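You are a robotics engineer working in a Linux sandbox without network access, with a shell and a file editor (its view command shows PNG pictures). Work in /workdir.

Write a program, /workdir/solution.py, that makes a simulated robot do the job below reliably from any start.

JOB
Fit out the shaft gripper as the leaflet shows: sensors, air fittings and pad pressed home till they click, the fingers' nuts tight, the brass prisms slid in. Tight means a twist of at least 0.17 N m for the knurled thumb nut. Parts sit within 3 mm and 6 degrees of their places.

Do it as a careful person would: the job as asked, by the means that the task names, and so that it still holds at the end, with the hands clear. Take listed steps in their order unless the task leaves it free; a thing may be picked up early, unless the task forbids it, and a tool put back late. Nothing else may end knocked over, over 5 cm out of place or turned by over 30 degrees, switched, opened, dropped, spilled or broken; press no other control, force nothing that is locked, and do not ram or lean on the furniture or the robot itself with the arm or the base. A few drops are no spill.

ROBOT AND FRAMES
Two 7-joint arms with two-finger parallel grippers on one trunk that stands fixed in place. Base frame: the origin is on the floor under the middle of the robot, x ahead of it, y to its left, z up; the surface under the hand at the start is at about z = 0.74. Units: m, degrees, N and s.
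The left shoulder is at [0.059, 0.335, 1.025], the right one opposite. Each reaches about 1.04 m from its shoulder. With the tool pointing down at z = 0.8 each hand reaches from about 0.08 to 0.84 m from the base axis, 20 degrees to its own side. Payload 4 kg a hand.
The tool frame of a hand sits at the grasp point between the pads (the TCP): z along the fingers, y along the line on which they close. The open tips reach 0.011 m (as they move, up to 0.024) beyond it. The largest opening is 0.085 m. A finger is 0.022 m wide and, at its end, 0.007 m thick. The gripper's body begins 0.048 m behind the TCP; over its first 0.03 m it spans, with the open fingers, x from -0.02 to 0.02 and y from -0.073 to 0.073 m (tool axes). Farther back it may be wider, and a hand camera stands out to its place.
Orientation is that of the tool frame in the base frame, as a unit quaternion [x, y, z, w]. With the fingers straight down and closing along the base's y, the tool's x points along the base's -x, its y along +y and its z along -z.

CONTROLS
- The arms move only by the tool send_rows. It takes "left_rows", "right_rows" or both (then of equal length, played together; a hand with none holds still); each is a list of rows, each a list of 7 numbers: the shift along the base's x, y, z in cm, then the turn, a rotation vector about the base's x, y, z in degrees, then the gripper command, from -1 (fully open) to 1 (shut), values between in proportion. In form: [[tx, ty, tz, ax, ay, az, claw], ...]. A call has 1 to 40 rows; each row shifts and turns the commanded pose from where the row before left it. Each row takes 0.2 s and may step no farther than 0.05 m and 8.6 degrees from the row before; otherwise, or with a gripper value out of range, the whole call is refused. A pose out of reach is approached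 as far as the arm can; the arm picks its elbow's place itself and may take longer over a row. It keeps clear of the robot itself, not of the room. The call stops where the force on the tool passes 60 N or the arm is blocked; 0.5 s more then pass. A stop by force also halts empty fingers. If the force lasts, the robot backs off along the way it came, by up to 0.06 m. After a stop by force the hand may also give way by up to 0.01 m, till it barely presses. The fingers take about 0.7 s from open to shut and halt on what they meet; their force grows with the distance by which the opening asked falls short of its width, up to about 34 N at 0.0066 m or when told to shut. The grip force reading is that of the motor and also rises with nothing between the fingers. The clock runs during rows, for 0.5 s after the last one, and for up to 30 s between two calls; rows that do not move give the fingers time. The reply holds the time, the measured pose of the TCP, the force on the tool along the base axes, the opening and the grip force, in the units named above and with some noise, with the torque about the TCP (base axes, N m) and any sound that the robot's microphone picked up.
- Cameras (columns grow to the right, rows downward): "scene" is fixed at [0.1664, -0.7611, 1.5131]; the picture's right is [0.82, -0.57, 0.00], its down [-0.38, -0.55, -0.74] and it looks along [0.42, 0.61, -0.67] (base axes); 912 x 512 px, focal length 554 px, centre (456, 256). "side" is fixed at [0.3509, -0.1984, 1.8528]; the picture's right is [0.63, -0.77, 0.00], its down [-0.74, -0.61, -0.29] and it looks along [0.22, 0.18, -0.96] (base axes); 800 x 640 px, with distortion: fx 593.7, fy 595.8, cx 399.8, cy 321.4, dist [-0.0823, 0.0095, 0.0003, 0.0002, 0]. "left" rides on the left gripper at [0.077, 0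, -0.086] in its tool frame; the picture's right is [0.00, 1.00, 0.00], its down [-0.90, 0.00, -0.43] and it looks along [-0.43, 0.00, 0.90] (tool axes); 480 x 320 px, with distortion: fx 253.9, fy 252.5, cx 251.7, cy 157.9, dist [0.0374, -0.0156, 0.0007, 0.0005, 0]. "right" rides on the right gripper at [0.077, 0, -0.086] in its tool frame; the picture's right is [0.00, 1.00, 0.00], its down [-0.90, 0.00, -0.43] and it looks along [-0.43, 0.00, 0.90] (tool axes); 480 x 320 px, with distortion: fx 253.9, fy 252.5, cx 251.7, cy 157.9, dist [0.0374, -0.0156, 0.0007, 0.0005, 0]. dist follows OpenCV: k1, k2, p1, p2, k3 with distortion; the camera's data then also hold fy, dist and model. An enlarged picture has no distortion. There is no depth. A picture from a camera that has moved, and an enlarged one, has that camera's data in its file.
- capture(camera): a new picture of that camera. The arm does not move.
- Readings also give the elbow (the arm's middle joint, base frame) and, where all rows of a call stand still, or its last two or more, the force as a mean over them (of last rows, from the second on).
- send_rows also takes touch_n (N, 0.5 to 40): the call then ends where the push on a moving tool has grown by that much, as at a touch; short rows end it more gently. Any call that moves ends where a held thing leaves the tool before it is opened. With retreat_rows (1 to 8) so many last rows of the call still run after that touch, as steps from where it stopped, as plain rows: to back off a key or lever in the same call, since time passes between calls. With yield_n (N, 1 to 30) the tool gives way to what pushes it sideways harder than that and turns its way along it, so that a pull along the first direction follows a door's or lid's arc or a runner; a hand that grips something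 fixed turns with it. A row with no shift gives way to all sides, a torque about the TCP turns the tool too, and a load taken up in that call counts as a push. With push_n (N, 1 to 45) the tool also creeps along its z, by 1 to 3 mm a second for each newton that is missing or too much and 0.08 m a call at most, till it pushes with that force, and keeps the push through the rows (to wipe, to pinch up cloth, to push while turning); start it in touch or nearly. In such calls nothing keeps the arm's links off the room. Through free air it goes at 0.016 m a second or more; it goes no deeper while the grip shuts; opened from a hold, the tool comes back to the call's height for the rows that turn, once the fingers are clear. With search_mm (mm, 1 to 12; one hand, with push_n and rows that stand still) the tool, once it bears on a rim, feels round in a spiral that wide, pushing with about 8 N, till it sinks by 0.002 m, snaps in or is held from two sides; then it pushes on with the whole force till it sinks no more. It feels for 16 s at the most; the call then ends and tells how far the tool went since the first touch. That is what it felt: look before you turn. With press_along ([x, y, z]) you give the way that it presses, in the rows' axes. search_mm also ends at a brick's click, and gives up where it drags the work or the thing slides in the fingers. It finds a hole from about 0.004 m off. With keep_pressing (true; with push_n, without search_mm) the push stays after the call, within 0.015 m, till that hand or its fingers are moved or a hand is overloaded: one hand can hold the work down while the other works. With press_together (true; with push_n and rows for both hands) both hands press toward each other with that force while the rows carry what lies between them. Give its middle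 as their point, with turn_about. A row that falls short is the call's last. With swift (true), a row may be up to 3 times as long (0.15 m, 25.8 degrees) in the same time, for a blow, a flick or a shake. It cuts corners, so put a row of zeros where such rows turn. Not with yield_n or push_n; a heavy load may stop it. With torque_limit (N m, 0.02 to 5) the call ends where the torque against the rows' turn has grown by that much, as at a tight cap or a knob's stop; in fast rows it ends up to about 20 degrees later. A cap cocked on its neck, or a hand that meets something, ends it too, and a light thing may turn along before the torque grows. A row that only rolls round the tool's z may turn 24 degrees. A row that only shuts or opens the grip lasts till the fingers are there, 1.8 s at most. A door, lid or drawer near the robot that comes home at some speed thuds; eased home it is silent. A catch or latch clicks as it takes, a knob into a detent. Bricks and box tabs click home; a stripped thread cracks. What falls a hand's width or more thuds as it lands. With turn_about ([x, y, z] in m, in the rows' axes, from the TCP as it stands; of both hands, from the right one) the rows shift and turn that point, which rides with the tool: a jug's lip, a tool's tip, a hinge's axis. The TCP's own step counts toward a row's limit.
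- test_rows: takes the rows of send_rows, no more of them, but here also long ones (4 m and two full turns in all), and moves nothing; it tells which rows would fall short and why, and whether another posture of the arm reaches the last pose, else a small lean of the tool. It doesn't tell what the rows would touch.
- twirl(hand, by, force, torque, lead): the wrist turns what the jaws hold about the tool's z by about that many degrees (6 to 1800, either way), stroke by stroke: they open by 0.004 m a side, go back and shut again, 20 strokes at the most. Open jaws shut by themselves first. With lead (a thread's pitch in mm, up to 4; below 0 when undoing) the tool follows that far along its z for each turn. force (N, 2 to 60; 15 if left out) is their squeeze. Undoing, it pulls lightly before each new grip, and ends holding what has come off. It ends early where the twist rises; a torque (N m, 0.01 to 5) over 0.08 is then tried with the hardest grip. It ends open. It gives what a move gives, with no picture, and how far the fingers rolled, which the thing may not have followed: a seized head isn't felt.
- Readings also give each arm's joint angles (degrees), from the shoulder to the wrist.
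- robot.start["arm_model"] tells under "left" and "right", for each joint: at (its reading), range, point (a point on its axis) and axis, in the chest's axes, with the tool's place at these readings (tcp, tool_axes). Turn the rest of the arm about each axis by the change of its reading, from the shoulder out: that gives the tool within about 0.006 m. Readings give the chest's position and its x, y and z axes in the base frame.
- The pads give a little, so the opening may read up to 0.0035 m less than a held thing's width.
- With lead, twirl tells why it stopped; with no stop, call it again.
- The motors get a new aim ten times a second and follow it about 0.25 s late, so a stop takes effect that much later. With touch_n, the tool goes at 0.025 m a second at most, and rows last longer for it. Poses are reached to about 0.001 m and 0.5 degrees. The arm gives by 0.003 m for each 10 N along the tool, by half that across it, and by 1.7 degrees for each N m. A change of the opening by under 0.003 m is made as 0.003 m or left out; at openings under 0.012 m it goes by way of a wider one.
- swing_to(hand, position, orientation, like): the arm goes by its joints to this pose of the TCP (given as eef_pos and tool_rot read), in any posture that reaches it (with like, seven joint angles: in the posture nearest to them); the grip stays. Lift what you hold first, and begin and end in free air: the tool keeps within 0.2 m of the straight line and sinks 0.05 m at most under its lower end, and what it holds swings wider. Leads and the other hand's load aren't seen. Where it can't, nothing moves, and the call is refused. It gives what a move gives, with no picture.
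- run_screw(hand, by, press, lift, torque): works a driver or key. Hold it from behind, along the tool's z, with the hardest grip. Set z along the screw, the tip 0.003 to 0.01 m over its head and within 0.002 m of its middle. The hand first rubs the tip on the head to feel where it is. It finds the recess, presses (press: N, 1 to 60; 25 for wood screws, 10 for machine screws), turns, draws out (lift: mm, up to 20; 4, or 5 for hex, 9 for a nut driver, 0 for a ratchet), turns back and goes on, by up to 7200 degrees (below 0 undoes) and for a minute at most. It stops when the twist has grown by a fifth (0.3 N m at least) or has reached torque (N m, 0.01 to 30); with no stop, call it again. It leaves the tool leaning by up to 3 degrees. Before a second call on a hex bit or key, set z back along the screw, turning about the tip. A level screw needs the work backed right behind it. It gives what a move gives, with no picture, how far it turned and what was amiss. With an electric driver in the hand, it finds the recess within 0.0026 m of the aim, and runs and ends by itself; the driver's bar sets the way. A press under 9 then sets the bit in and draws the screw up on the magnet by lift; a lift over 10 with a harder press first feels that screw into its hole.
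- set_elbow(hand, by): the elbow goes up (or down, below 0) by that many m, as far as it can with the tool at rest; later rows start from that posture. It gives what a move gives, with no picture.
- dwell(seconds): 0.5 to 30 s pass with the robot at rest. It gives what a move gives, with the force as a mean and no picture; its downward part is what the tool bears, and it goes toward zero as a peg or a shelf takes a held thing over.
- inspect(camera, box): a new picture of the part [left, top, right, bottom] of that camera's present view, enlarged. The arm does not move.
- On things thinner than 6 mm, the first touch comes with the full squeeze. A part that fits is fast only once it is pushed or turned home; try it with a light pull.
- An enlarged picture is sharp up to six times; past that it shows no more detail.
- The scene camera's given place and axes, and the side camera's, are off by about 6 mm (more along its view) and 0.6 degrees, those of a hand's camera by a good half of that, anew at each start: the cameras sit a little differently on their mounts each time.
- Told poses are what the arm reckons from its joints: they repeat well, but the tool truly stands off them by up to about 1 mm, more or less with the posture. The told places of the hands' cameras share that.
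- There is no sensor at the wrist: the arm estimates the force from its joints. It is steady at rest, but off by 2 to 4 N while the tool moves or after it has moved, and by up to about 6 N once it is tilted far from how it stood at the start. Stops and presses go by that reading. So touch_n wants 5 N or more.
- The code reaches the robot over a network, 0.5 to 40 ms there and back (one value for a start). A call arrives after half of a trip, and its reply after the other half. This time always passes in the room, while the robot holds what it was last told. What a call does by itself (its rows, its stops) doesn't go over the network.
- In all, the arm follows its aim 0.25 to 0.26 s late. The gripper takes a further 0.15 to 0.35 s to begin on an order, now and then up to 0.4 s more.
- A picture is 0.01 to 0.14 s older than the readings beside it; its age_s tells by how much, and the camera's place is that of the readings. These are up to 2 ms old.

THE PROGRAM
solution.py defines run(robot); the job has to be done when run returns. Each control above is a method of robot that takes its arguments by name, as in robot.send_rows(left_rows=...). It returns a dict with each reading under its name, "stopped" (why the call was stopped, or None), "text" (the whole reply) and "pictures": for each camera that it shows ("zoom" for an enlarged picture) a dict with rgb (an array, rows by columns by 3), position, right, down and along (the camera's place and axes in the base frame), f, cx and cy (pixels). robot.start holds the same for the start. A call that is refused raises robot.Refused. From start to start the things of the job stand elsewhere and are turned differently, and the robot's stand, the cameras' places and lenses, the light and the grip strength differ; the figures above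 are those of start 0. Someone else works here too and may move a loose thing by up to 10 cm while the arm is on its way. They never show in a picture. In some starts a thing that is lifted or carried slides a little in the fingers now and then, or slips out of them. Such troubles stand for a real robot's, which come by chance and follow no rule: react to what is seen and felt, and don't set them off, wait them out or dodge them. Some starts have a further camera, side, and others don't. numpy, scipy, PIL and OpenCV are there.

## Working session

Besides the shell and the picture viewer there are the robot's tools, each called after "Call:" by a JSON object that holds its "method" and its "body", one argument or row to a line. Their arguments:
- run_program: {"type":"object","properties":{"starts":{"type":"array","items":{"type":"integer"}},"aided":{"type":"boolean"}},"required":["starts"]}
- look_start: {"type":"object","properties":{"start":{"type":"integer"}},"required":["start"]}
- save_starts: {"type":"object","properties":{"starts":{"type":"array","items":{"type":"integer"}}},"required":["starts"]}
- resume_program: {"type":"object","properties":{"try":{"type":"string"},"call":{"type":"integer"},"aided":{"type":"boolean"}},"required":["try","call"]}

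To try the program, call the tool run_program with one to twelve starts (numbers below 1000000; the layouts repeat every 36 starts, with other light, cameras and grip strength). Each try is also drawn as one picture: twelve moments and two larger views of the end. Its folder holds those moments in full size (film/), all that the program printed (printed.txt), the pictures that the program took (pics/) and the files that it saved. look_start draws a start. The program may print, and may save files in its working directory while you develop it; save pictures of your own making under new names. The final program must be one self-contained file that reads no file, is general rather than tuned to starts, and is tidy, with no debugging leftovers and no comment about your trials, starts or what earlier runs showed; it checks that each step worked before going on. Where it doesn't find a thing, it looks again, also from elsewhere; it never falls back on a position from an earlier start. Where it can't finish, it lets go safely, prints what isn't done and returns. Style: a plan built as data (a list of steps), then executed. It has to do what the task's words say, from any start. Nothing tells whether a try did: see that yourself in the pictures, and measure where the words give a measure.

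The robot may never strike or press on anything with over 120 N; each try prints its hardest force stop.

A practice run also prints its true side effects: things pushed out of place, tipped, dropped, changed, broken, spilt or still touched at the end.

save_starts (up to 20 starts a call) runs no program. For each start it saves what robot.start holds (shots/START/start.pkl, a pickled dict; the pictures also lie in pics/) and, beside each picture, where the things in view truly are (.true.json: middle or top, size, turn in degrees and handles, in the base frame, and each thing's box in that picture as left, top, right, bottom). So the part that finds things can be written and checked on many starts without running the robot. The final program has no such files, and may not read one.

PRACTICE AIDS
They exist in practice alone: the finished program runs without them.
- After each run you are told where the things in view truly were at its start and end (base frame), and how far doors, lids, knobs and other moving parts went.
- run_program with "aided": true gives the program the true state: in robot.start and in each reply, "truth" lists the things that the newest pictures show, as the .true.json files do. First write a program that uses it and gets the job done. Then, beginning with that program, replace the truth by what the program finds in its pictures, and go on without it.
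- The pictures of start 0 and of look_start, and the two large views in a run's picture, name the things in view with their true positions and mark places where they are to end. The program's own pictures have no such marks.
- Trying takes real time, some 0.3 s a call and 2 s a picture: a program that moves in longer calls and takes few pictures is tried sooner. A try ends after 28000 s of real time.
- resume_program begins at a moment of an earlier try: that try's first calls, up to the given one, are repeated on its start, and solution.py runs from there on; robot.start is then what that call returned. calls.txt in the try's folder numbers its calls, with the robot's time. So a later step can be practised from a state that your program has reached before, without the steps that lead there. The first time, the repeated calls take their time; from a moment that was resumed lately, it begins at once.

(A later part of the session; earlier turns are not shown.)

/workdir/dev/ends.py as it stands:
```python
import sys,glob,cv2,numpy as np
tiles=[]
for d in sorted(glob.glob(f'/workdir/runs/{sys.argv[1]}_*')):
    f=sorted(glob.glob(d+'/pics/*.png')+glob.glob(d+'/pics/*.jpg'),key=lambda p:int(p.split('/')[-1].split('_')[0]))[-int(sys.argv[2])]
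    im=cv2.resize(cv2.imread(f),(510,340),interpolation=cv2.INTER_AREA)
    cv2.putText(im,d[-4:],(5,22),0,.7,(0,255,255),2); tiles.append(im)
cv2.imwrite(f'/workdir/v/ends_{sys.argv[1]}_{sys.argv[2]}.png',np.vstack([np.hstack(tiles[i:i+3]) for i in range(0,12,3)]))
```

View /workdir/v/ends_039_1.png

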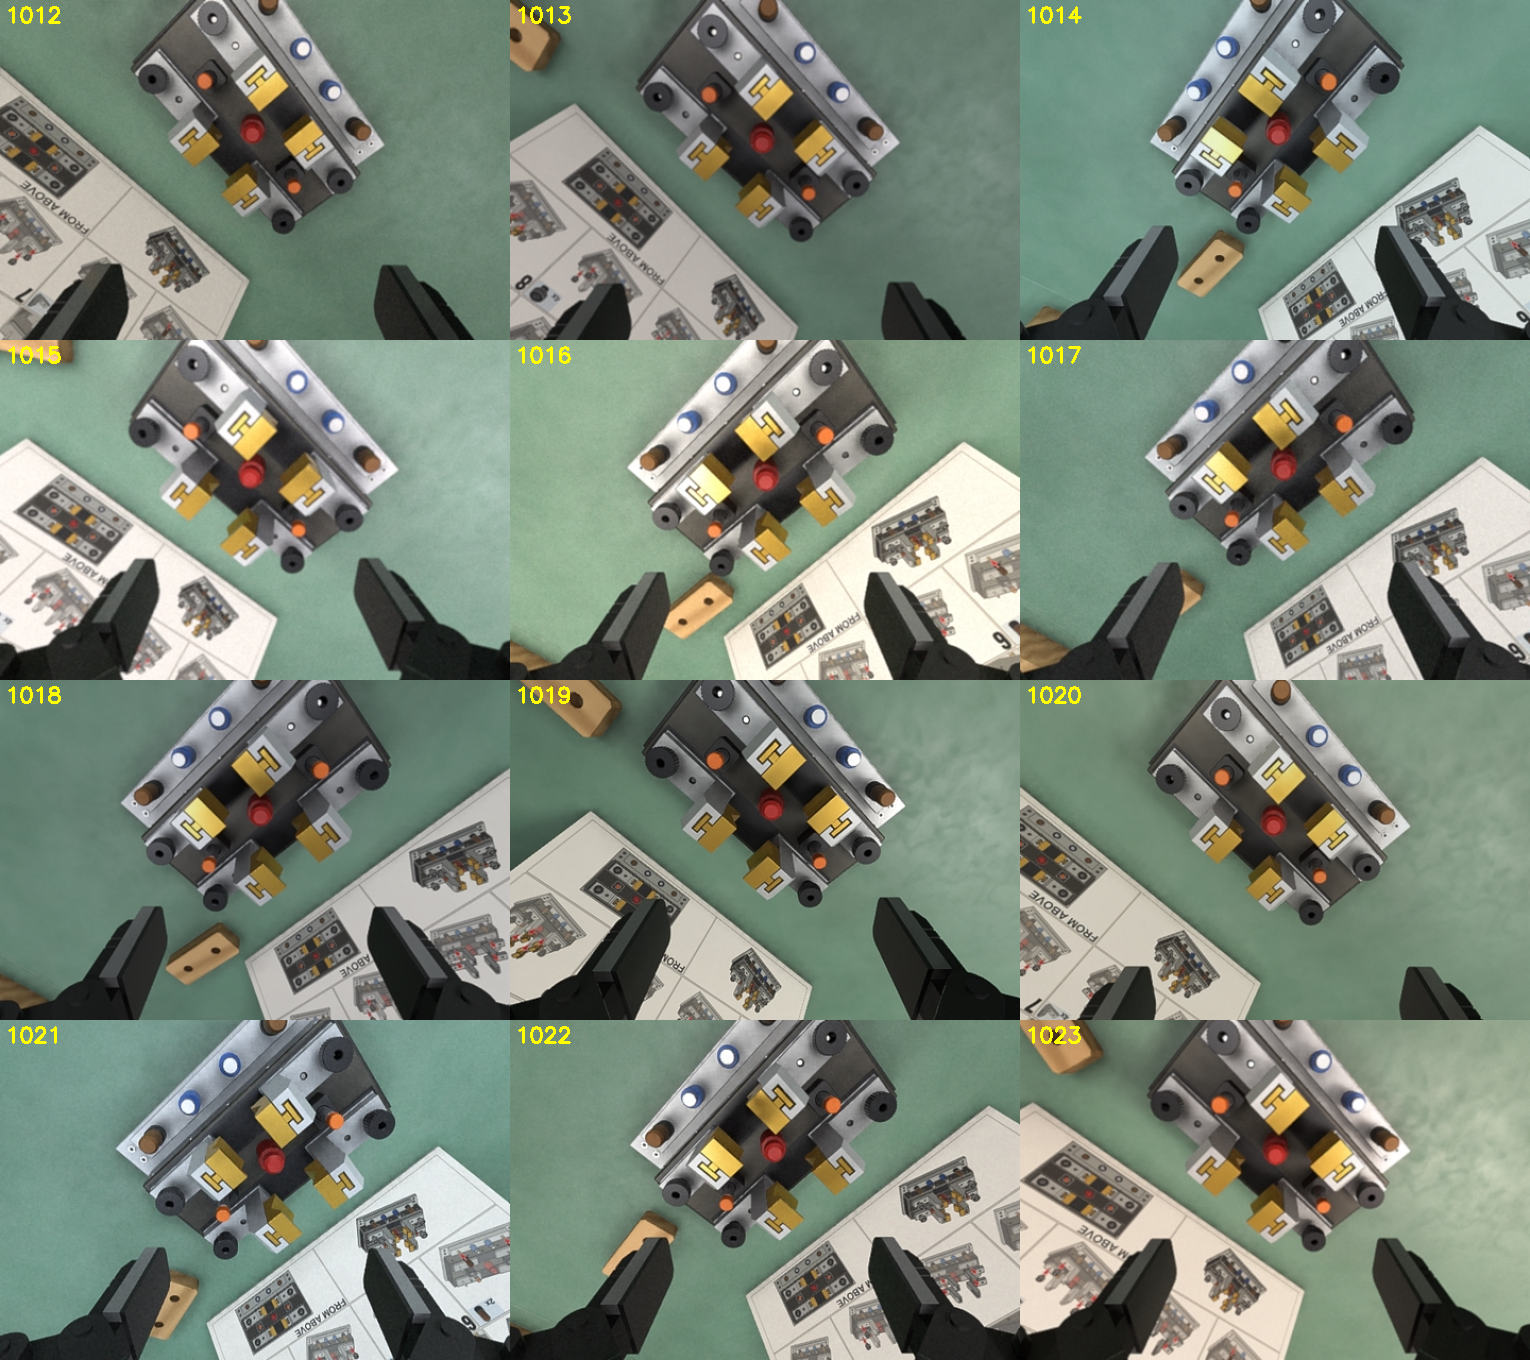

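View /workdir/v/ends_039_2.png

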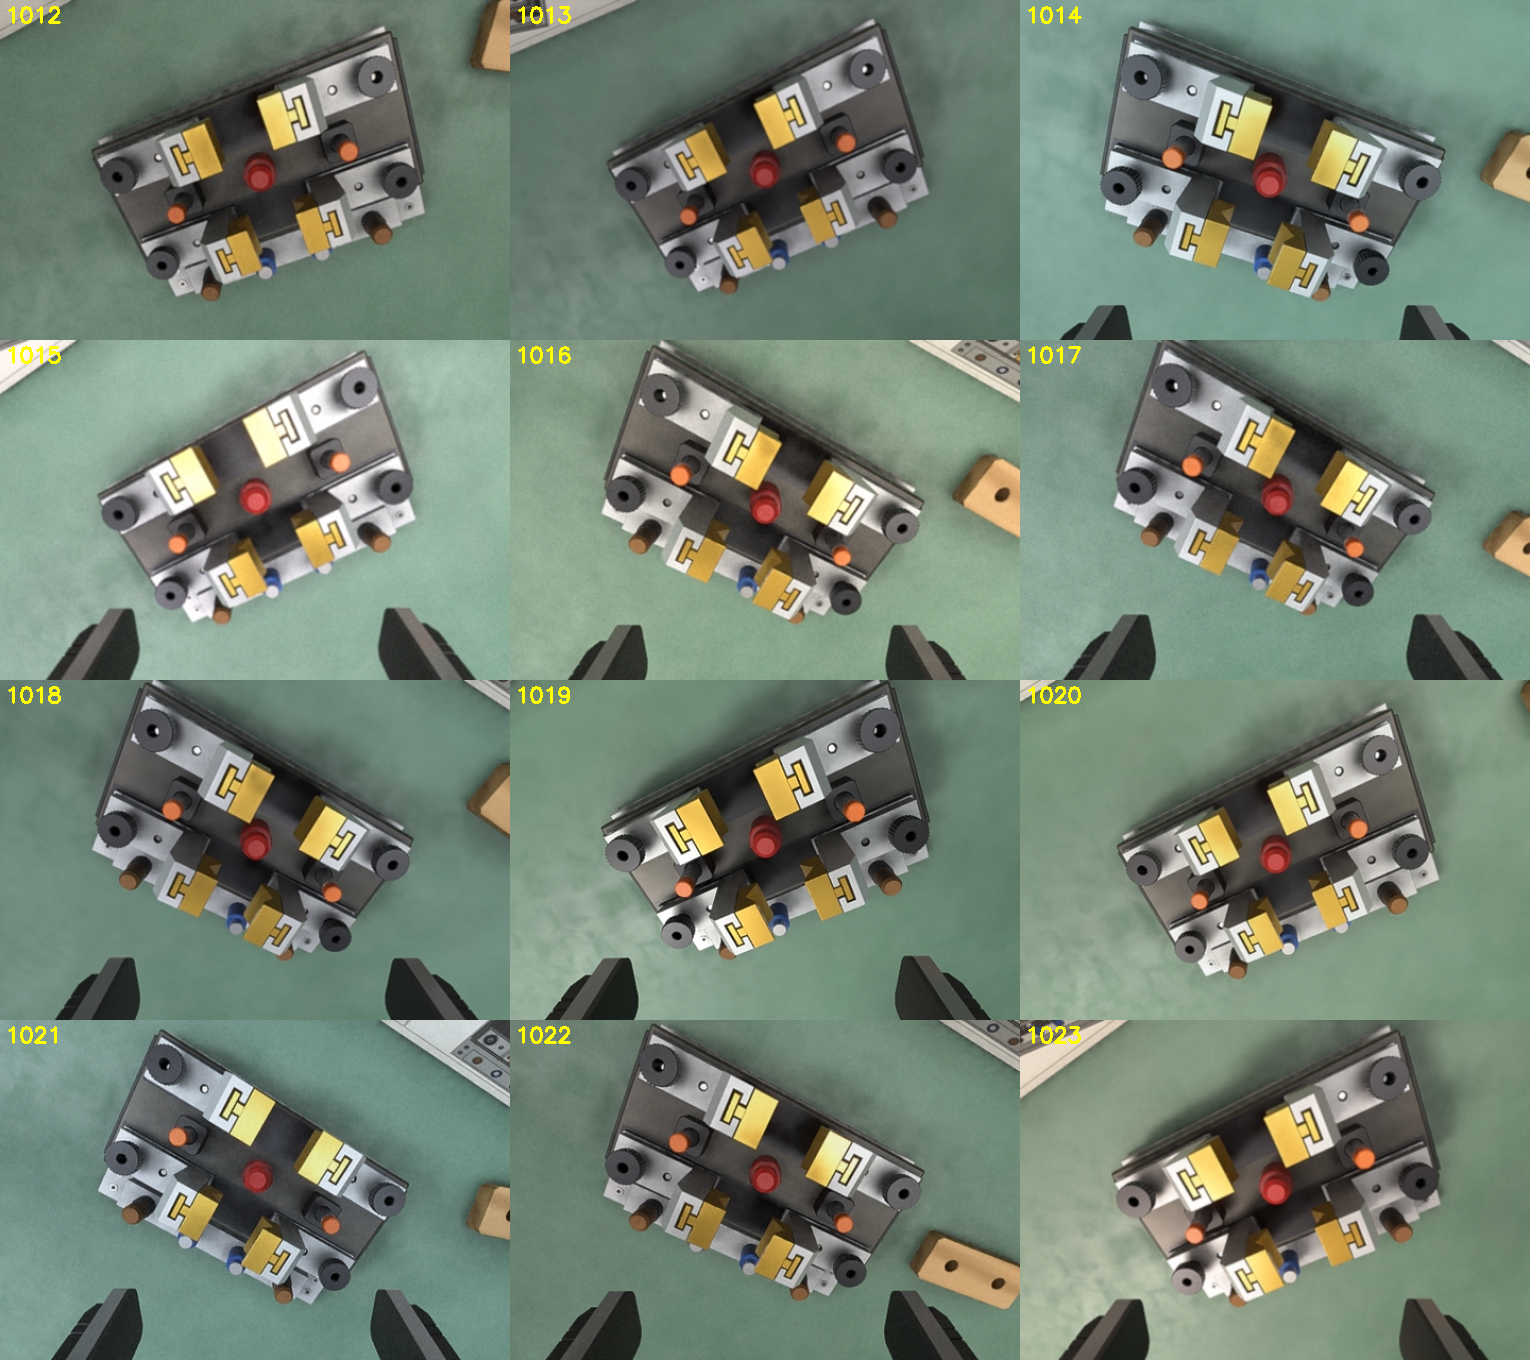

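Call:
{"method": "run_program", "body": {
  "starts": [1024,1025,1026,1027,1028,1029,1030,1031,1032,1033,1034,1035]
}}

```text
start 1024: the program ran to its end; ended at 2852 s after 1445 calls; force stops 0; side effects: none; picture: runs/040_start1024/film.png
truly, at the start (base frame, m): gripper finger middle [0.865, 0.334, 0.776], turned 139.0 degrees; prism insert middle [0.619, -0.233, 0.758], turned 100.0 degrees; gripper finger middle [0.511, -0.017, 0.776], turned -7.0 degrees; prism insert middle [0.527, -0.292, 0.758], turned -179.0 degrees; gripper finger middle [0.44, 0.243, 0.776], turned -167.0 degrees; prism insert middle [0.599, -0.325, 0.758], turned 173.0 degrees; gripper finger middle [0.556, 0.424, 0.776], turned 37.0 degrees; prism insert middle [0.502, -0.368, 0.758], turned 72.0 degrees; knurled thumb nut middle [0.645, 0.181, 0.752], turned -86.0 degrees; knurled thumb nut middle [0.654, 0.32, 0.752], turned -10.0 degrees; knurled thumb nut middle [0.714, 0.394, 0.752], turned 114.0 degrees; knurled thumb nut middle [0.751, 0.248, 0.752], turned -52.0 degrees; proximity sensor middle [0.745, -0.17, 0.775], turned -81.0 degrees; throttle valve middle [0.566, -0.15, 0.758], turned 49.0 degrees; air silencer middle [0.734, -0.396, 0.76], turned -143.0 degrees; proximity sensor middle [0.753, -0.225, 0.775], turned -81.0 degrees
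truly, at the end (base frame, m): gripper finger middle [0.645, -0.051, 0.836], turned 89.0 degrees; prism insert middle [0.716, -0.01, 0.854], turned 90.0 degrees; gripper finger middle [0.645, 0.091, 0.836], turned -90.0 degrees; prism insert middle [0.717, 0.049, 0.854], turned -90.0 degrees; gripper finger middle [0.717, -0.051, 0.836], turned 90.0 degrees; prism insert middle [0.645, 0.049, 0.854], turned -90.0 degrees; gripper finger middle [0.717, 0.091, 0.836], turned -90.0 degrees; prism insert middle [0.645, -0.009, 0.854], turned 90.0 degrees; knurled thumb nut middle [0.716, -0.073, 0.824], turned -178.0 degrees; knurled thumb nut middle [0.717, 0.113, 0.824], turned -133.0 degrees; knurled thumb nut middle [0.645, 0.113, 0.824], turned -15.0 degrees; knurled thumb nut middle [0.644, -0.073, 0.824], turned -178.0 degrees; proximity sensor middle [0.681, -0.042, 0.823], turned -60.0 degrees; throttle valve middle [0.599, 0.045, 0.788], turned 79.0 degrees; air silencer middle [0.599, 0.095, 0.791], turned -143.0 degrees; proximity sensor middle [0.681, 0.082, 0.823], turned -60.0 degrees
Trouble: the pad slipped out of the jaws, perhaps onto its seat.
Screwed a nut onto the back left stud with a twist of 0.22 N m.
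Trouble: the nut is not tight.
Screwed a nut onto the back right stud with a twist of 0.21 N m.
Screwed a nut onto the front left stud with a twist of 0.20 N m.
Screwed a nut onto the front right stud with a twist of 0.21 N m.
Trouble: the prism is not between the jaws.
The shaft gripper is fitted out.

start 1025: the program ran to its end; ended at 2080 s after 1131 calls; force stops 0; side effects: none; picture: runs/040_start1025/film.png
truly, at the start (base frame, m): gripper finger middle [0.671, 0.329, 0.776], turned -56.0 degrees; prism insert middle [0.854, -0.371, 0.758], turned -157.0 degrees; gripper finger middle [0.395, 0.33, 0.776], turned 98.0 degrees; prism insert middle [0.316, -0.158, 0.758], turned 128.0 degrees; gripper finger middle [0.657, 0.207, 0.776], turned 81.0 degrees; prism insert middle [0.602, -0.17, 0.758], turned 72.0 degrees; gripper finger middle [0.808, 0.297, 0.776], turned -156.0 degrees; prism insert middle [0.497, -0.157, 0.758], turned 172.0 degrees; knurled thumb nut middle [0.5, 0.247, 0.752], turned 34.0 degrees; knurled thumb nut middle [0.751, 0.174, 0.752], turned -7.0 degrees; knurled thumb nut middle [0.534, 0.369, 0.752], turned 150.0 degrees; knurled thumb nut middle [0.583, 0.312, 0.752], turned -122.0 degrees; proximity sensor middle [0.674, -0.203, 0.775], turned -56.0 degrees; throttle valve middle [0.475, 0.005, 0.758], turned -32.0 degrees; air silencer middle [0.462, -0.051, 0.76], turned 57.0 degrees; proximity sensor middle [0.705, -0.249, 0.775], turned -56.0 degrees
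truly, at the end (base frame, m): gripper finger middle [0.667, 0.091, 0.836], turned -90.0 degrees; prism insert middle [0.595, -0.009, 0.854], turned 90.0 degrees; gripper finger middle [0.595, -0.051, 0.836], turned 90.0 degrees; prism insert middle [0.667, 0.049, 0.854], turned -90.0 degrees; gripper finger middle [0.667, -0.051, 0.836], turned 90.0 degrees; prism insert middle [0.595, 0.049, 0.854], turned -90.0 degrees; gripper finger middle [0.595, 0.091, 0.836], turned -90.0 degrees; prism insert middle [0.667, -0.009, 0.854], turned 90.0 degrees; knurled thumb nut middle [0.667, -0.073, 0.824], turned 25.0 degrees; knurled thumb nut middle [0.595, -0.073, 0.824], turned -152.0 degrees; knurled thumb nut middle [0.595, 0.113, 0.824], turned 51.0 degrees; knurled thumb nut middle [0.667, 0.113, 0.824], turned 111.0 degrees; proximity sensor middle [0.631, -0.042, 0.823], turned -46.0 degrees; throttle valve middle [0.549, -0.005, 0.788], turned -63.0 degrees; air silencer middle [0.549, 0.095, 0.791], turned 102.0 degrees; proximity sensor middle [0.631, 0.082, 0.823], turned -30.0 degrees
Screwed a nut onto the back left stud with a twist of 0.28 N m.
Screwed a nut onto the back right stud with a twist of 0.24 N m.
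Screwed a nut onto the front left stud with a twist of 0.24 N m.
Screwed a nut onto the front right stud with a twist of 0.24 N m.
The shaft gripper is fitted out.

start 1026: the program ran to its end; ended at 2279 s after 1236 calls; force stops 0; side effects: none; picture: runs/040_start1026/film.png
truly, at the start (base frame, m): gripper finger middle [0.33, 0.205, 0.776], turned 48.0 degrees; prism insert middle [0.515, -0.107, 0.758], turned 64.0 degrees; gripper finger middle [0.664, 0.271, 0.776], turned 43.0 degrees; prism insert middle [0.766, -0.078, 0.758], turned 139.0 degrees; gripper finger middle [0.533, 0.444, 0.776], turned -73.0 degrees; prism insert middle [0.565, -0.115, 0.758], turned -18.0 degrees; gripper finger middle [0.472, 0.247, 0.776], turned -47.0 degrees; prism insert middle [0.881, -0.169, 0.758], turned -172.0 degrees; knurled thumb nut middle [0.74, 0.526, 0.752], turned 54.0 degrees; knurled thumb nut middle [0.657, 0.388, 0.752], turned 3.0 degrees; knurled thumb nut middle [0.679, 0.495, 0.752], turned 81.0 degrees; knurled thumb nut middle [0.853, 0.383, 0.752], turned 122.0 degrees; proximity sensor middle [0.686, -0.112, 0.775], turned -128.0 degrees; throttle valve middle [0.437, 0.131, 0.758], turned -50.0 degrees; air silencer middle [0.355, -0.216, 0.76], turned 141.0 degrees; proximity sensor middle [0.652, -0.156, 0.775], turned -128.0 degrees
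truly, at the end (base frame, m): gripper finger middle [0.595, -0.001, 0.836], turned 90.0 degrees; prism insert middle [0.667, 0.041, 0.854], turned 90.0 degrees; gripper finger middle [0.667, -0.001, 0.836], turned 90.0 degrees; prism insert middle [0.595, 0.099, 0.854], turned -90.0 degrees; gripper finger middle [0.667, 0.141, 0.836], turned -90.0 degrees; prism insert middle [0.667, 0.099, 0.854], turned -90.0 degrees; gripper finger middle [0.595, 0.141, 0.836], turned -90.0 degrees; prism insert middle [0.595, 0.041, 0.854], turned 90.0 degrees; knurled thumb nut middle [0.667, -0.023, 0.824], turned -91.0 degrees; knurled thumb nut middle [0.595, 0.163, 0.824], turned -127.0 degrees; knurled thumb nut middle [0.667, 0.163, 0.824], turned -65.0 degrees; knurled thumb nut middle [0.595, -0.023, 0.824], turned 23.0 degrees; proximity sensor middle [0.631, 0.132, 0.823], turned -105.0 degrees; throttle valve middle [0.549, 0.095, 0.788], turned -35.0 degrees; air silencer middle [0.549, 0.145, 0.791], turned -160.0 degrees; proximity sensor middle [0.631, 0.008, 0.823], turned -121.0 degrees
Trouble: the finger slipped out of the jaws.
Screwed a nut onto the back left stud with a twist of 0.24 N m.
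Screwed a nut onto the back right stud with a twist of 0.27 N m.
Screwed a nut onto the front left stud with a twist of 0.26 N m.
Trouble: the thumb nut slipped out of the jaws.
Screwed a nut onto the front right stud with a twist of 0.27 N m.
The shaft gripper is fitted out.

start 1027: the program ran to its end; ended at 2125 s after 1167 calls; force stops 0; side effects: none; picture: runs/040_start1027/film.png
truly, at the start (base frame, m): gripper finger middle [0.863, 0.258, 0.776], turned 35.0 degrees; prism insert middle [0.574, -0.226, 0.758], turned 95.0 degrees; gripper finger middle [0.402, 0.394, 0.776], turned 155.0 degrees; prism insert middle [0.75, -0.176, 0.758], turned -28.0 degrees; gripper finger middle [0.604, 0.199, 0.776], turned 42.0 degrees; prism insert middle [0.863, -0.331, 0.758], turned 161.0 degrees; gripper finger middle [0.629, 0.419, 0.776], turned -57.0 degrees; prism insert middle [0.49, -0.414, 0.758], turned 14.0 degrees; knurled thumb nut middle [0.731, -0.031, 0.752], turned -174.0 degrees; knurled thumb nut middle [0.442, 0.111, 0.752], turned 100.0 degrees; knurled thumb nut middle [0.358, 0.136, 0.752], turned -108.0 degrees; knurled thumb nut middle [0.389, 0.213, 0.752], turned 82.0 degrees; proximity sensor middle [0.73, -0.281, 0.775], turned -95.0 degrees; throttle valve middle [0.755, -0.078, 0.758], turned 169.0 degrees; air silencer middle [0.385, -0.181, 0.76], turned 175.0 degrees; proximity sensor middle [0.725, -0.337, 0.775], turned -95.0 degrees
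truly, at the end (base frame, m): gripper finger middle [0.595, -0.1, 0.836], turned 90.0 degrees; prism insert middle [0.667, -0.001, 0.854], turned -90.0 degrees; gripper finger middle [0.595, 0.041, 0.836], turned -90.0 degrees; prism insert middle [0.595, -0.001, 0.854], turned -90.0 degrees; gripper finger middle [0.667, -0.101, 0.836], turned 90.0 degrees; prism insert middle [0.595, -0.059, 0.854], turned 90.0 degrees; gripper finger middle [0.667, 0.041, 0.836], turned -90.0 degrees; prism insert middle [0.667, -0.059, 0.854], turned 90.0 degrees; knurled thumb nut middle [0.595, -0.123, 0.824], turned 116.0 degrees; knurled thumb nut middle [0.667, 0.063, 0.824], turned 0.0 degrees; knurled thumb nut middle [0.595, 0.063, 0.824], turned -119.0 degrees; knurled thumb nut middle [0.667, -0.123, 0.824], turned 72.0 degrees; proximity sensor middle [0.631, -0.092, 0.823], turned -75.0 degrees; throttle valve middle [0.549, -0.054, 0.788], turned 168.0 degrees; air silencer middle [0.549, 0.046, 0.791], turned -125.0 degrees; proximity sensor middle [0.631, 0.032, 0.823], turned -60.0 degrees
Screwed a nut onto the back left stud with a twist of 0.27 N m.
Screwed a nut onto the back right stud with a twist of 0.24 N m.
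Screwed a nut onto the front left stud with a twist of 0.27 N m.
Screwed a nut onto the front right stud with a twist of 0.26 N m.
The shaft gripper is fitted out.

start 1028: the program ran to its end; ended at 2423 s after 1274 calls; force stops 0; side effects: none; picture: runs/040_start1028/film.png
truly, at the start (base frame, m): gripper finger middle [0.441, 0.302, 0.776], turned -108.0 degrees; prism insert middle [0.57, -0.284, 0.758], turned -96.0 degrees; gripper finger middle [0.474, 0.145, 0.776], turned -155.0 degrees; prism insert middle [0.627, -0.179, 0.758], turned 62.0 degrees; gripper finger middle [0.453, 0.425, 0.776], turned 142.0 degrees; prism insert middle [0.754, -0.212, 0.758], turned 146.0 degrees; gripper finger middle [0.607, 0.448, 0.776], turned -103.0 degrees; prism insert middle [0.658, -0.266, 0.758], turned -160.0 degrees; knurled thumb nut middle [0.754, 0.47, 0.752], turned 169.0 degrees; knurled thumb nut middle [0.572, 0.278, 0.752], turned -6.0 degrees; knurled thumb nut middle [0.605, 0.232, 0.752], turned 120.0 degrees; knurled thumb nut middle [0.722, 0.23, 0.752], turned -140.0 degrees; proximity sensor middle [0.691, -0.148, 0.775], turned -90.0 degrees; throttle valve middle [0.534, -0.392, 0.758], turned -54.0 degrees; air silencer middle [0.777, -0.298, 0.76], turned 105.0 degrees; proximity sensor middle [0.691, -0.204, 0.775], turned -90.0 degrees
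truly, at the end (base frame, m): gripper finger middle [0.667, 0.141, 0.836], turned -90.0 degrees; prism insert middle [0.667, 0.099, 0.854], turned -90.0 degrees; gripper finger middle [0.595, -0.001, 0.836], turned 90.0 degrees; prism insert middle [0.596, 0.041, 0.854], turned 90.0 degrees; gripper finger middle [0.667, -0.001, 0.836], turned 90.0 degrees; prism insert middle [0.595, 0.099, 0.854], turned -90.0 degrees; gripper finger middle [0.595, 0.141, 0.836], turned -90.0 degrees; prism insert middle [0.667, 0.04, 0.854], turned 90.0 degrees; knurled thumb nut middle [0.668, 0.163, 0.824], turned 21.0 degrees; knurled thumb nut middle [0.667, -0.023, 0.824], turned -129.0 degrees; knurled thumb nut middle [0.595, -0.023, 0.824], turned -79.0 degrees; knurled thumb nut middle [0.596, 0.163, 0.824], turned 126.0 degrees; proximity sensor middle [0.631, 0.132, 0.823], turned -60.0 degrees; throttle valve middle [0.549, 0.045, 0.788], turned -9.0 degrees; air silencer middle [0.549, -0.005, 0.791], turned 106.0 degrees; proximity sensor middle [0.631, 0.008, 0.823], turned -74.0 degrees
Screwed a nut onto the back left stud with a twist of 0.19 N m.
Screwed a nut onto the back right stud with a twist of 0.23 N m.
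Screwed a nut onto the front left stud with a twist of 0.23 N m.
Screwed a nut onto the front right stud with a twist of 0.23 N m.
The shaft gripper is fitted out.

start 1029: the program ran to its end; ended at 2460 s after 1314 calls; force stops 0; side effects: none; picture: runs/040_start1029/film.png
truly, at the start (base frame, m): gripper finger middle [0.532, 0.346, 0.776], turned 35.0 degrees; prism insert middle [0.481, -0.087, 0.758], turned -12.0 degrees; gripper finger middle [0.465, 0.168, 0.776], turned 111.0 degrees; prism insert middle [0.394, -0.178, 0.758], turned -39.0 degrees; gripper finger middle [0.459, -0.013, 0.776], turned -150.0 degrees; prism insert middle [0.696, -0.285, 0.758], turned 103.0 degrees; gripper finger middle [0.509, 0.538, 0.776], turned 108.0 degrees; prism insert middle [0.396, -0.347, 0.758], turned 29.0 degrees; knurled thumb nut middle [0.744, 0.189, 0.752], turned 114.0 degrees; knurled thumb nut middle [0.373, 0.227, 0.752], turned -116.0 degrees; knurled thumb nut middle [0.769, 0.434, 0.752], turned -59.0 degrees; knurled thumb nut middle [0.674, 0.303, 0.752], turned -9.0 degrees; proximity sensor middle [0.557, -0.144, 0.775], turned -57.0 degrees; throttle valve middle [0.479, 0.085, 0.758], turned -52.0 degrees; air silencer middle [0.674, -0.202, 0.76], turned -123.0 degrees; proximity sensor middle [0.587, -0.191, 0.775], turned -57.0 degrees
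truly, at the end (base frame, m): gripper finger middle [0.595, 0.141, 0.836], turned -90.0 degrees; prism insert middle [0.667, 0.041, 0.854], turned 90.0 degrees; gripper finger middle [0.595, -0.001, 0.836], turned 90.0 degrees; prism insert middle [0.667, 0.099, 0.854], turned -90.0 degrees; gripper finger middle [0.667, 0.141, 0.836], turned -90.0 degrees; prism insert middle [0.595, 0.099, 0.854], turned -90.0 degrees; gripper finger middle [0.667, -0.001, 0.836], turned 90.0 degrees; prism insert middle [0.595, 0.041, 0.854], turned 90.0 degrees; knurled thumb nut middle [0.667, 0.163, 0.824], turned 34.0 degrees; knurled thumb nut middle [0.667, -0.023, 0.824], turned -120.0 degrees; knurled thumb nut middle [0.595, -0.023, 0.824], turned -171.0 degrees; knurled thumb nut middle [0.595, 0.163, 0.824], turned -140.0 degrees; proximity sensor middle [0.631, 0.132, 0.823], turned -30.0 degrees; throttle valve middle [0.549, 0.095, 0.788], turned -37.0 degrees; air silencer middle [0.549, 0.145, 0.791], turned -141.0 degrees; proximity sensor middle [0.631, 0.008, 0.823], turned -45.0 degrees
Trouble: the finger slipped out of the jaws.
Screwed a nut onto the back left stud with a twist of 0.21 N m.
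Screwed a nut onto the back right stud with a twist of 0.22 N m.
Screwed a nut onto the front left stud with a twist of 0.20 N m.
Screwed a nut onto the front right stud with a twist of 0.21 N m.
Trouble: the prism slipped out of the jaws.
Trouble: the prism slipped out of the jaws.
The shaft gripper is fitted out.

start 1030: the program ran to its end; ended at 2079 s after 1164 calls; force stops 0; side effects: none; picture: runs/040_start1030/film.png
truly, at the start (base frame, m): gripper finger middle [0.855, 0.188, 0.776], turned -77.0 degrees; prism insert middle [0.55, -0.422, 0.758], turned -95.0 degrees; gripper finger middle [0.589, 0.068, 0.776], turned 93.0 degrees; prism insert middle [0.494, -0.236, 0.758], turned 124.0 degrees; gripper finger middle [0.615, 0.23, 0.776], turned 156.0 degrees; prism insert middle [0.618, -0.321, 0.758], turned 99.0 degrees; gripper finger middle [0.42, 0.179, 0.776], turned -134.0 degrees; prism insert middle [0.555, -0.328, 0.758], turned -58.0 degrees; knurled thumb nut middle [0.632, 0.354, 0.752], turned 14.0 degrees; knurled thumb nut middle [0.381, 0.067, 0.752], turned 9.0 degrees; knurled thumb nut middle [0.745, 0.084, 0.752], turned 114.0 degrees; knurled thumb nut middle [0.696, 0.112, 0.752], turned -87.0 degrees; proximity sensor middle [0.704, -0.385, 0.775], turned -96.0 degrees; throttle valve middle [0.409, -0.587, 0.758], turned -100.0 degrees; air silencer middle [0.512, -0.47, 0.76], turned -80.0 degrees; proximity sensor middle [0.698, -0.441, 0.775], turned -96.0 degrees
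truly, at the end (base frame, m): gripper finger middle [0.595, -0.201, 0.836], turned 90.0 degrees; prism insert middle [0.667, -0.101, 0.854], turned -90.0 degrees; gripper finger middle [0.667, -0.201, 0.836], turned 90.0 degrees; prism insert middle [0.595, -0.159, 0.854], turned 90.0 degrees; gripper finger middle [0.595, -0.059, 0.836], turned -90.0 degrees; prism insert middle [0.596, -0.1, 0.854], turned -90.0 degrees; gripper finger middle [0.667, -0.059, 0.836], turned -90.0 degrees; prism insert middle [0.667, -0.159, 0.854], turned 90.0 degrees; knurled thumb nut middle [0.595, -0.037, 0.824], turned -88.0 degrees; knurled thumb nut middle [0.667, -0.037, 0.824], turned 14.0 degrees; knurled thumb nut middle [0.595, -0.223, 0.824], turned 12.0 degrees; knurled thumb nut middle [0.667, -0.223, 0.824], turned -68.0 degrees; proximity sensor middle [0.631, -0.068, 0.823], turned -60.0 degrees; throttle valve middle [0.549, -0.155, 0.788], turned -13.0 degrees; air silencer middle [0.549, -0.055, 0.791], turned -64.0 degrees; proximity sensor middle [0.631, -0.192, 0.823], turned -75.0 degrees
Trouble: the throttle valve is no longer where it was.
Screwed a nut onto the back left stud with a twist of 0.26 N m.
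Screwed a nut onto the back right stud with a twist of 0.25 N m.
Screwed a nut onto the front left stud with a twist of 0.25 N m.
Screwed a nut onto the front right stud with a twist of 0.24 N m.
The shaft gripper is fitted out.

start 1031: the program ran to its end; ended at 2114 s after 1170 calls; force stops 0; side effects: none; picture: runs/040_start1031/film.png
truly, at the start (base frame, m): gripper finger middle [0.615, 0.249, 0.776], turned 148.0 degrees; prism insert middle [0.314, -0.072, 0.758], turned -178.0 degrees; gripper finger middle [0.402, 0.385, 0.776], turned -155.0 degrees; prism insert middle [0.542, -0.168, 0.758], turned -43.0 degrees; gripper finger middle [0.462, 0.085, 0.776], turned 164.0 degrees; prism insert middle [0.719, -0.273, 0.758], turned -150.0 degrees; gripper finger middle [0.569, 0.352, 0.776], turned -133.0 degrees; prism insert middle [0.616, -0.22, 0.758], turned -92.0 degrees; knurled thumb nut middle [0.669, 0.329, 0.752], turned -78.0 degrees; knurled thumb nut middle [0.485, 0.435, 0.752], turned 19.0 degrees; knurled thumb nut middle [0.776, 0.179, 0.752], turned -55.0 degrees; knurled thumb nut middle [0.7, 0.428, 0.752], turned 75.0 degrees; proximity sensor middle [0.754, -0.13, 0.775], turned -91.0 degrees; throttle valve middle [0.627, -0.35, 0.758], turned -94.0 degrees; air silencer middle [0.446, -0.115, 0.76], turned -179.0 degrees; proximity sensor middle [0.752, -0.186, 0.775], turned -91.0 degrees
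truly, at the end (base frame, m): gripper finger middle [0.667, -0.001, 0.836], turned 90.0 degrees; prism insert middle [0.667, 0.041, 0.854], turned 90.0 degrees; gripper finger middle [0.595, -0.001, 0.836], turned 90.0 degrees; prism insert middle [0.667, 0.099, 0.854], turned -90.0 degrees; gripper finger middle [0.595, 0.141, 0.836], turned -90.0 degrees; prism insert middle [0.595, 0.099, 0.854], turned -90.0 degrees; gripper finger middle [0.667, 0.141, 0.836], turned -90.0 degrees; prism insert middle [0.595, 0.041, 0.854], turned 90.0 degrees; knurled thumb nut middle [0.667, 0.163, 0.824], turned 153.0 degrees; knurled thumb nut middle [0.667, -0.023, 0.824], turned -124.0 degrees; knurled thumb nut middle [0.595, -0.023, 0.824], turned -152.0 degrees; knurled thumb nut middle [0.595, 0.163, 0.824], turned -68.0 degrees; proximity sensor middle [0.631, 0.008, 0.823], turned -75.0 degrees; throttle valve middle [0.549, 0.095, 0.788], turned -79.0 degrees; air silencer middle [0.549, 0.145, 0.791], turned -134.0 degrees; proximity sensor middle [0.631, 0.132, 0.823], turned -60.0 degrees
Screwed a nut onto the back left stud with a twist of 0.21 N m.
Screwed a nut onto the back right stud with a twist of 0.22 N m.
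Screwed a nut onto the front left stud with a twist of 0.22 N m.
Screwed a nut onto the front right stud with a twist of 0.24 N m.
The shaft gripper is fitted out.

start 1032: the program ran to its end; ended at 3011 s after 1498 calls; force stops 0; side effects: none; picture: runs/040_start1032/film.png
truly, at the start (base frame, m): gripper finger middle [0.542, 0.176, 0.776], turned -166.0 degrees; prism insert middle [0.505, -0.325, 0.758], turned 115.0 degrees; gripper finger middle [0.355, 0.302, 0.776], turned 164.0 degrees; prism insert middle [0.406, -0.335, 0.758], turned -168.0 degrees; gripper finger middle [0.646, 0.179, 0.776], turned -147.0 degrees; prism insert middle [0.579, -0.337, 0.758], turned 87.0 degrees; gripper finger middle [0.531, 0.263, 0.776], turned -174.0 degrees; prism insert middle [0.63, -0.209, 0.758], turned 152.0 degrees; knurled thumb nut middle [0.519, 0.417, 0.752], turned 105.0 degrees; knurled thumb nut middle [0.699, 0.331, 0.752], turned 83.0 degrees; knurled thumb nut middle [0.846, 0.353, 0.752], turned -148.0 degrees; knurled thumb nut middle [0.722, 0.145, 0.752], turned -44.0 degrees; proximity sensor middle [0.643, -0.271, 0.775], turned -93.0 degrees; throttle valve middle [0.623, -0.414, 0.758], turned 126.0 degrees; air silencer middle [0.455, -0.486, 0.76], turned -40.0 degrees; proximity sensor middle [0.64, -0.327, 0.775], turned -93.0 degrees
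truly, at the end (base frame, m): gripper finger middle [0.596, 0.041, 0.836], turned -90.0 degrees; prism insert middle [0.667, 0.0, 0.854], turned -90.0 degrees; gripper finger middle [0.667, -0.101, 0.836], turned 90.0 degrees; prism insert middle [0.595, -0.001, 0.854], turned -90.0 degrees; gripper finger middle [0.667, 0.041, 0.836], turned -90.0 degrees; prism insert middle [0.595, -0.059, 0.854], turned 89.0 degrees; gripper finger middle [0.595, -0.101, 0.836], turned 90.0 degrees; prism insert middle [0.667, -0.059, 0.854], turned 90.0 degrees; knurled thumb nut middle [0.596, 0.063, 0.824], turned -13.0 degrees; knurled thumb nut middle [0.668, 0.063, 0.824], turned -46.0 degrees; knurled thumb nut middle [0.595, -0.123, 0.824], turned 94.0 degrees; knurled thumb nut middle [0.667, -0.123, 0.824], turned -146.0 degrees; proximity sensor middle [0.631, -0.092, 0.823], turned -76.0 degrees; throttle valve middle [0.549, -0.004, 0.788], turned 139.0 degrees; air silencer middle [0.549, 0.046, 0.791], turned -25.0 degrees; proximity sensor middle [0.631, 0.032, 0.823], turned -60.0 degrees
Trouble: the throttle valve is no longer where it was.
Screwed a nut onto the back left stud with a twist of 0.20 N m.
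Screwed a nut onto the back right stud with a twist of 0.19 N m.
Screwed a nut onto the front left stud with a twist of 0.19 N m.
Screwed a nut onto the front right stud with a twist of 0.20 N m.
The shaft gripper is fitted out.

start 1033: the program ran to its end; ended at 2228 s after 1239 calls; force stops 0; side effects: none; picture: runs/040_start1033/film.png
truly, at the start (base frame, m): gripper finger middle [0.663, 0.34, 0.776], turned -137.0 degrees; prism insert middle [0.539, 0.168, 0.758], turned -56.0 degrees; gripper finger middle [0.449, 0.19, 0.776], turned -167.0 degrees; prism insert middle [0.607, -0.326, 0.758], turned -174.0 degrees; gripper finger middle [0.764, 0.226, 0.776], turned -5.0 degrees; prism insert middle [0.617, -0.258, 0.758], turned -74.0 degrees; gripper finger middle [0.618, 0.249, 0.776], turned -137.0 degrees; prism insert middle [0.459, -0.136, 0.758], turned 169.0 degrees; knurled thumb nut middle [0.584, 0.39, 0.752], turned -154.0 degrees; knurled thumb nut middle [0.52, 0.109, 0.752], turned -85.0 degrees; knurled thumb nut middle [0.783, -0.006, 0.752], turned 162.0 degrees; knurled thumb nut middle [0.526, 0.275, 0.752], turned 57.0 degrees; proximity sensor middle [0.802, -0.113, 0.775], turned -102.0 degrees; throttle valve middle [0.728, -0.308, 0.758], turned 93.0 degrees; air silencer middle [0.617, -0.451, 0.76], turned -115.0 degrees; proximity sensor middle [0.791, -0.167, 0.775], turned -102.0 degrees
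truly, at the end (base frame, m): gripper finger middle [0.645, 0.092, 0.836], turned -90.0 degrees; prism insert middle [0.646, 0.05, 0.854], turned -90.0 degrees; gripper finger middle [0.717, -0.051, 0.836], turned 90.0 degrees; prism insert middle [0.717, -0.009, 0.854], turned 90.0 degrees; gripper finger middle [0.645, -0.051, 0.836], turned 90.0 degrees; prism insert middle [0.645, -0.009, 0.854], turned 90.0 degrees; gripper finger middle [0.717, 0.091, 0.836], turned -90.0 degrees; prism insert middle [0.718, 0.05, 0.854], turned -90.0 degrees; knurled thumb nut middle [0.718, 0.113, 0.824], turned 103.0 degrees; knurled thumb nut middle [0.717, -0.073, 0.824], turned -85.0 degrees; knurled thumb nut middle [0.645, -0.073, 0.824], turned -122.0 degrees; knurled thumb nut middle [0.646, 0.113, 0.824], turned -64.0 degrees; proximity sensor middle [0.681, -0.042, 0.823], turned -90.0 degrees; throttle valve middle [0.599, 0.046, 0.788], turned 108.0 degrees; air silencer middle [0.599, -0.054, 0.791], turned -175.0 degrees; proximity sensor middle [0.682, 0.082, 0.823], turned -90.0 degrees
Screwed a nut onto the back left stud with a twist of 0.31 N m.
Screwed a nut onto the back right stud with a twist of 0.28 N m.
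Screwed a nut onto the front left stud with a twist of 0.29 N m.
Screwed a nut onto the front right stud with a twist of 0.30 N m.
The shaft gripper is fitted out.

start 1034: the program ran to its end; ended at 2263 s after 1237 calls; force stops 0; side effects: none; picture: runs/040_start1034/film.png
truly, at the start (base frame, m): gripper finger middle [0.468, 0.083, 0.776], turned 7.0 degrees; prism insert middle [0.409, -0.214, 0.758], turned 24.0 degrees; gripper finger middle [0.689, 0.351, 0.776], turned -15.0 degrees; prism insert middle [0.527, -0.168, 0.758], turned 179.0 degrees; gripper finger middle [0.417, 0.301, 0.776], turned 94.0 degrees; prism insert middle [0.625, -0.206, 0.758], turned -155.0 degrees; gripper finger middle [0.634, 0.564, 0.776], turned -24.0 degrees; prism insert middle [0.407, -0.38, 0.758], turned 33.0 degrees; knurled thumb nut middle [0.737, 0.023, 0.752], turned -52.0 degrees; knurled thumb nut middle [0.587, 0.267, 0.752], turned 119.0 degrees; knurled thumb nut middle [0.34, 0.254, 0.752], turned -63.0 degrees; knurled thumb nut middle [0.598, 0.405, 0.752], turned -61.0 degrees; proximity sensor middle [0.717, -0.166, 0.775], turned -101.0 degrees; throttle valve middle [0.44, -0.06, 0.758], turned 101.0 degrees; air silencer middle [0.405, -0.156, 0.76], turned -172.0 degrees; proximity sensor middle [0.706, -0.221, 0.775], turned -101.0 degrees
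truly, at the end (base frame, m): gripper finger middle [0.667, -0.001, 0.836], turned 90.0 degrees; prism insert middle [0.667, 0.099, 0.854], turned -90.0 degrees; gripper finger middle [0.595, 0.141, 0.836], turned -90.0 degrees; prism insert middle [0.667, 0.041, 0.854], turned 90.0 degrees; gripper finger middle [0.595, -0.001, 0.836], turned 90.0 degrees; prism insert middle [0.595, 0.099, 0.854], turned -90.0 degrees; gripper finger middle [0.667, 0.141, 0.836], turned -90.0 degrees; prism insert middle [0.595, 0.041, 0.854], turned 90.0 degrees; knurled thumb nut middle [0.667, 0.163, 0.824], turned -85.0 degrees; knurled thumb nut middle [0.595, 0.163, 0.824], turned -70.0 degrees; knurled thumb nut middle [0.667, -0.023, 0.824], turned -66.0 degrees; knurled thumb nut middle [0.595, -0.023, 0.824], turned 156.0 degrees; proximity sensor middle [0.631, 0.132, 0.823], turned -74.0 degrees; throttle valve middle [0.549, 0.095, 0.788], turned 131.0 degrees; air silencer middle [0.549, -0.005, 0.791], turned -113.0 degrees; proximity sensor middle [0.631, 0.008, 0.823], turned -74.0 degrees
Screwed a nut onto the back left stud with a twist of 0.19 N m.
Screwed a nut onto the back right stud with a twist of 0.22 N m.
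Trouble: the thumb nut slipped out of the jaws.
Screwed a nut onto the front left stud with a twist of 0.22 N m.
Screwed a nut onto the front right stud with a twist of 0.21 N m.
The shaft gripper is fitted out.

start 1035: the program ran to its end; ended at 2165 s after 1194 calls; force stops 0; side effects: none; picture: runs/040_start1035/film.png
truly, at the start (base frame, m): gripper finger middle [0.361, 0.127, 0.776], turned -106.0 degrees; prism insert middle [0.496, 0.017, 0.758], turned 28.0 degrees; gripper finger middle [0.433, 0.118, 0.776], turned 91.0 degrees; prism insert middle [0.64, -0.376, 0.758], turned 135.0 degrees; gripper finger middle [0.734, -0.109, 0.776], turned -107.0 degrees; prism insert middle [0.488, -0.336, 0.758], turned -6.0 degrees; gripper finger middle [0.755, 0.106, 0.776], turned -82.0 degrees; prism insert middle [0.727, -0.49, 0.758], turned 77.0 degrees; knurled thumb nut middle [0.526, 0.375, 0.752], turned -142.0 degrees; knurled thumb nut middle [0.662, 0.275, 0.752], turned -128.0 degrees; knurled thumb nut middle [0.635, 0.206, 0.752], turned -29.0 degrees; knurled thumb nut middle [0.474, 0.327, 0.752], turned 72.0 degrees; proximity sensor middle [0.558, -0.298, 0.775], turned -78.0 degrees; throttle valve middle [0.549, -0.186, 0.758], turned 58.0 degrees; air silencer middle [0.742, -0.221, 0.76], turned 160.0 degrees; proximity sensor middle [0.57, -0.353, 0.775], turned -78.0 degrees
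truly, at the end (base frame, m): gripper finger middle [0.667, 0.041, 0.836], turned -90.0 degrees; prism insert middle [0.595, -0.059, 0.854], turned 89.0 degrees; gripper finger middle [0.667, -0.101, 0.836], turned 90.0 degrees; prism insert middle [0.595, -0.001, 0.854], turned -90.0 degrees; gripper finger middle [0.595, 0.041, 0.836], turned -90.0 degrees; prism insert middle [0.667, -0.059, 0.854], turned 90.0 degrees; gripper finger middle [0.595, -0.101, 0.836], turned 90.0 degrees; prism insert middle [0.667, -0.001, 0.854], turned -90.0 degrees; knurled thumb nut middle [0.595, 0.063, 0.824], turned 86.0 degrees; knurled thumb nut middle [0.595, -0.123, 0.824], turned 135.0 degrees; knurled thumb nut middle [0.667, 0.063, 0.824], turned -112.0 degrees; knurled thumb nut middle [0.667, -0.123, 0.824], turned 64.0 degrees; proximity sensor middle [0.631, -0.092, 0.823], turned -46.0 degrees; throttle valve middle [0.549, -0.055, 0.788], turned -1.0 degrees; air silencer middle [0.549, 0.045, 0.791], turned 146.0 degrees; proximity sensor middle [0.631, 0.032, 0.823], turned -45.0 degrees
Screwed a nut onto the back left stud with a twist of 0.24 N m.
Screwed a nut onto the back right stud with a twist of 0.25 N m.
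Screwed a nut onto the front left stud with a twist of 0.23 N m.
Screwed a nut onto the front right stud with a twist of 0.24 N m.
The shaft gripper is fitted out.
```

```bash
cd /workdir; python dev/ends.py 040 1; python dev/ends.py 040 2; python - <<'EOF'
import cv2,numpy as np
a,b=(cv2.resize(cv2.imread(f'/workdir/v/ends_040_{i}.png'),None,fx=.62,fy=.62,interpolation=cv2.INTER_AREA) for i in (1,2))
cv2.imwrite('/workdir/v/ends_040.png',np.hstack([a,b]))
EOF
head -70 runs/040_start1024/calls.txt | awk '{printf "%s %s %s; ",$1,$2,$4}'; echo; for k in "slipped" "no longer where" "not between" "not tight"; do echo "$k: $(cat runs/039_*/printed.txt runs/040_*/printed.txt | grep -c "$k") in $(grep -l "$k" runs/039_*/printed.txt runs/040_*/printed.txt | wc -l)"; done; cat runs/039_*/printed.txt runs/040_*/printed.txt | grep -c Trouble; cat runs/039_*/printed.txt runs/040_*/printed.txt | grep -o "twist of [0-9.]*" | sort | uniq -c | tr '\n' ';'
```

```text
1 0.1 capture; 2 0.1 capture; 3 3.9 swing_to; 4 6.8 swing_to; 5 6.9 inspect; 6 11.8 send_rows; 7 15.4 send_rows; 8 16.7 send_rows; 9 16.8 inspect; 10 16.8 inspect; 11 20.4 send_rows; 12 21.6 send_rows; 13 21.6 inspect; 14 21.7 inspect; 15 28.7 send_rows; 16 30.3 send_rows; 17 30.3 inspect; 18 30.4 inspect; 19 31.4 inspect; 20 32.2 inspect; 21 33.1 inspect; 22 33.8 inspect; 23 35.1 inspect; 24 36.2 inspect; 25 36.4 inspect; 26 36.5 inspect; 27 36.7 inspect; 28 36.9 inspect; 29 37.1 inspect; 30 40.4 send_rows; 31 40.5 inspect; 32 40.9 inspect; 33 41.7 inspect; 34 42.7 inspect; 35 44.0 inspect; 36 45.0 inspect; 37 45.2 inspect; 38 48.0 send_rows; 39 48.0 inspect; 40 48.3 inspect; 41 49.4 inspect; 42 52.4 send_rows; 43 52.4 inspect; 44 57.6 send_rows; 45 58.8 send_rows; 46 58.8 inspect; 47 58.9 inspect; 48 62.5 send_rows; 49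 63.7 send_rows; 50 63.7 inspect; 51 63.7 inspect; 52 71.9 send_rows; 53 73.5 send_rows; 54 73.5 inspect; 55 73.6 inspect; 56 74.4 inspect; 57 74.5 inspect; 58 74.7 inspect; 59 75.6 inspect; 60 76.6 inspect; 61 77.3 inspect; 62 78.2 inspect; 63 79.0 inspect; 64 79.8 inspect; 65 80.0 inspect; 66 80.2 inspect; 67 80.3 inspect; 68 83.8 send_rows; 69 83.8 inspect; 70 87.2 send_rows; 
slipped: 21 in 10
no longer where: 8 in 8
not between: 1 in 1
not tight: 1 in 1
31
      1 twist of 0.17;      1 twist of 0.18;      9 twist of 0.19;     14 twist of 0.20;     15 twist of 0.21;     11 twist of 0.22;      9 twist of 0.23;     13 twist of 0.24;      6 twist of 0.25;      3 twist of 0.26;      8 twist of 0.27;      3 twist of 0.28;      1 twist of 0.29;      1 twist of 0.30;      1 twist of 0.31;
```

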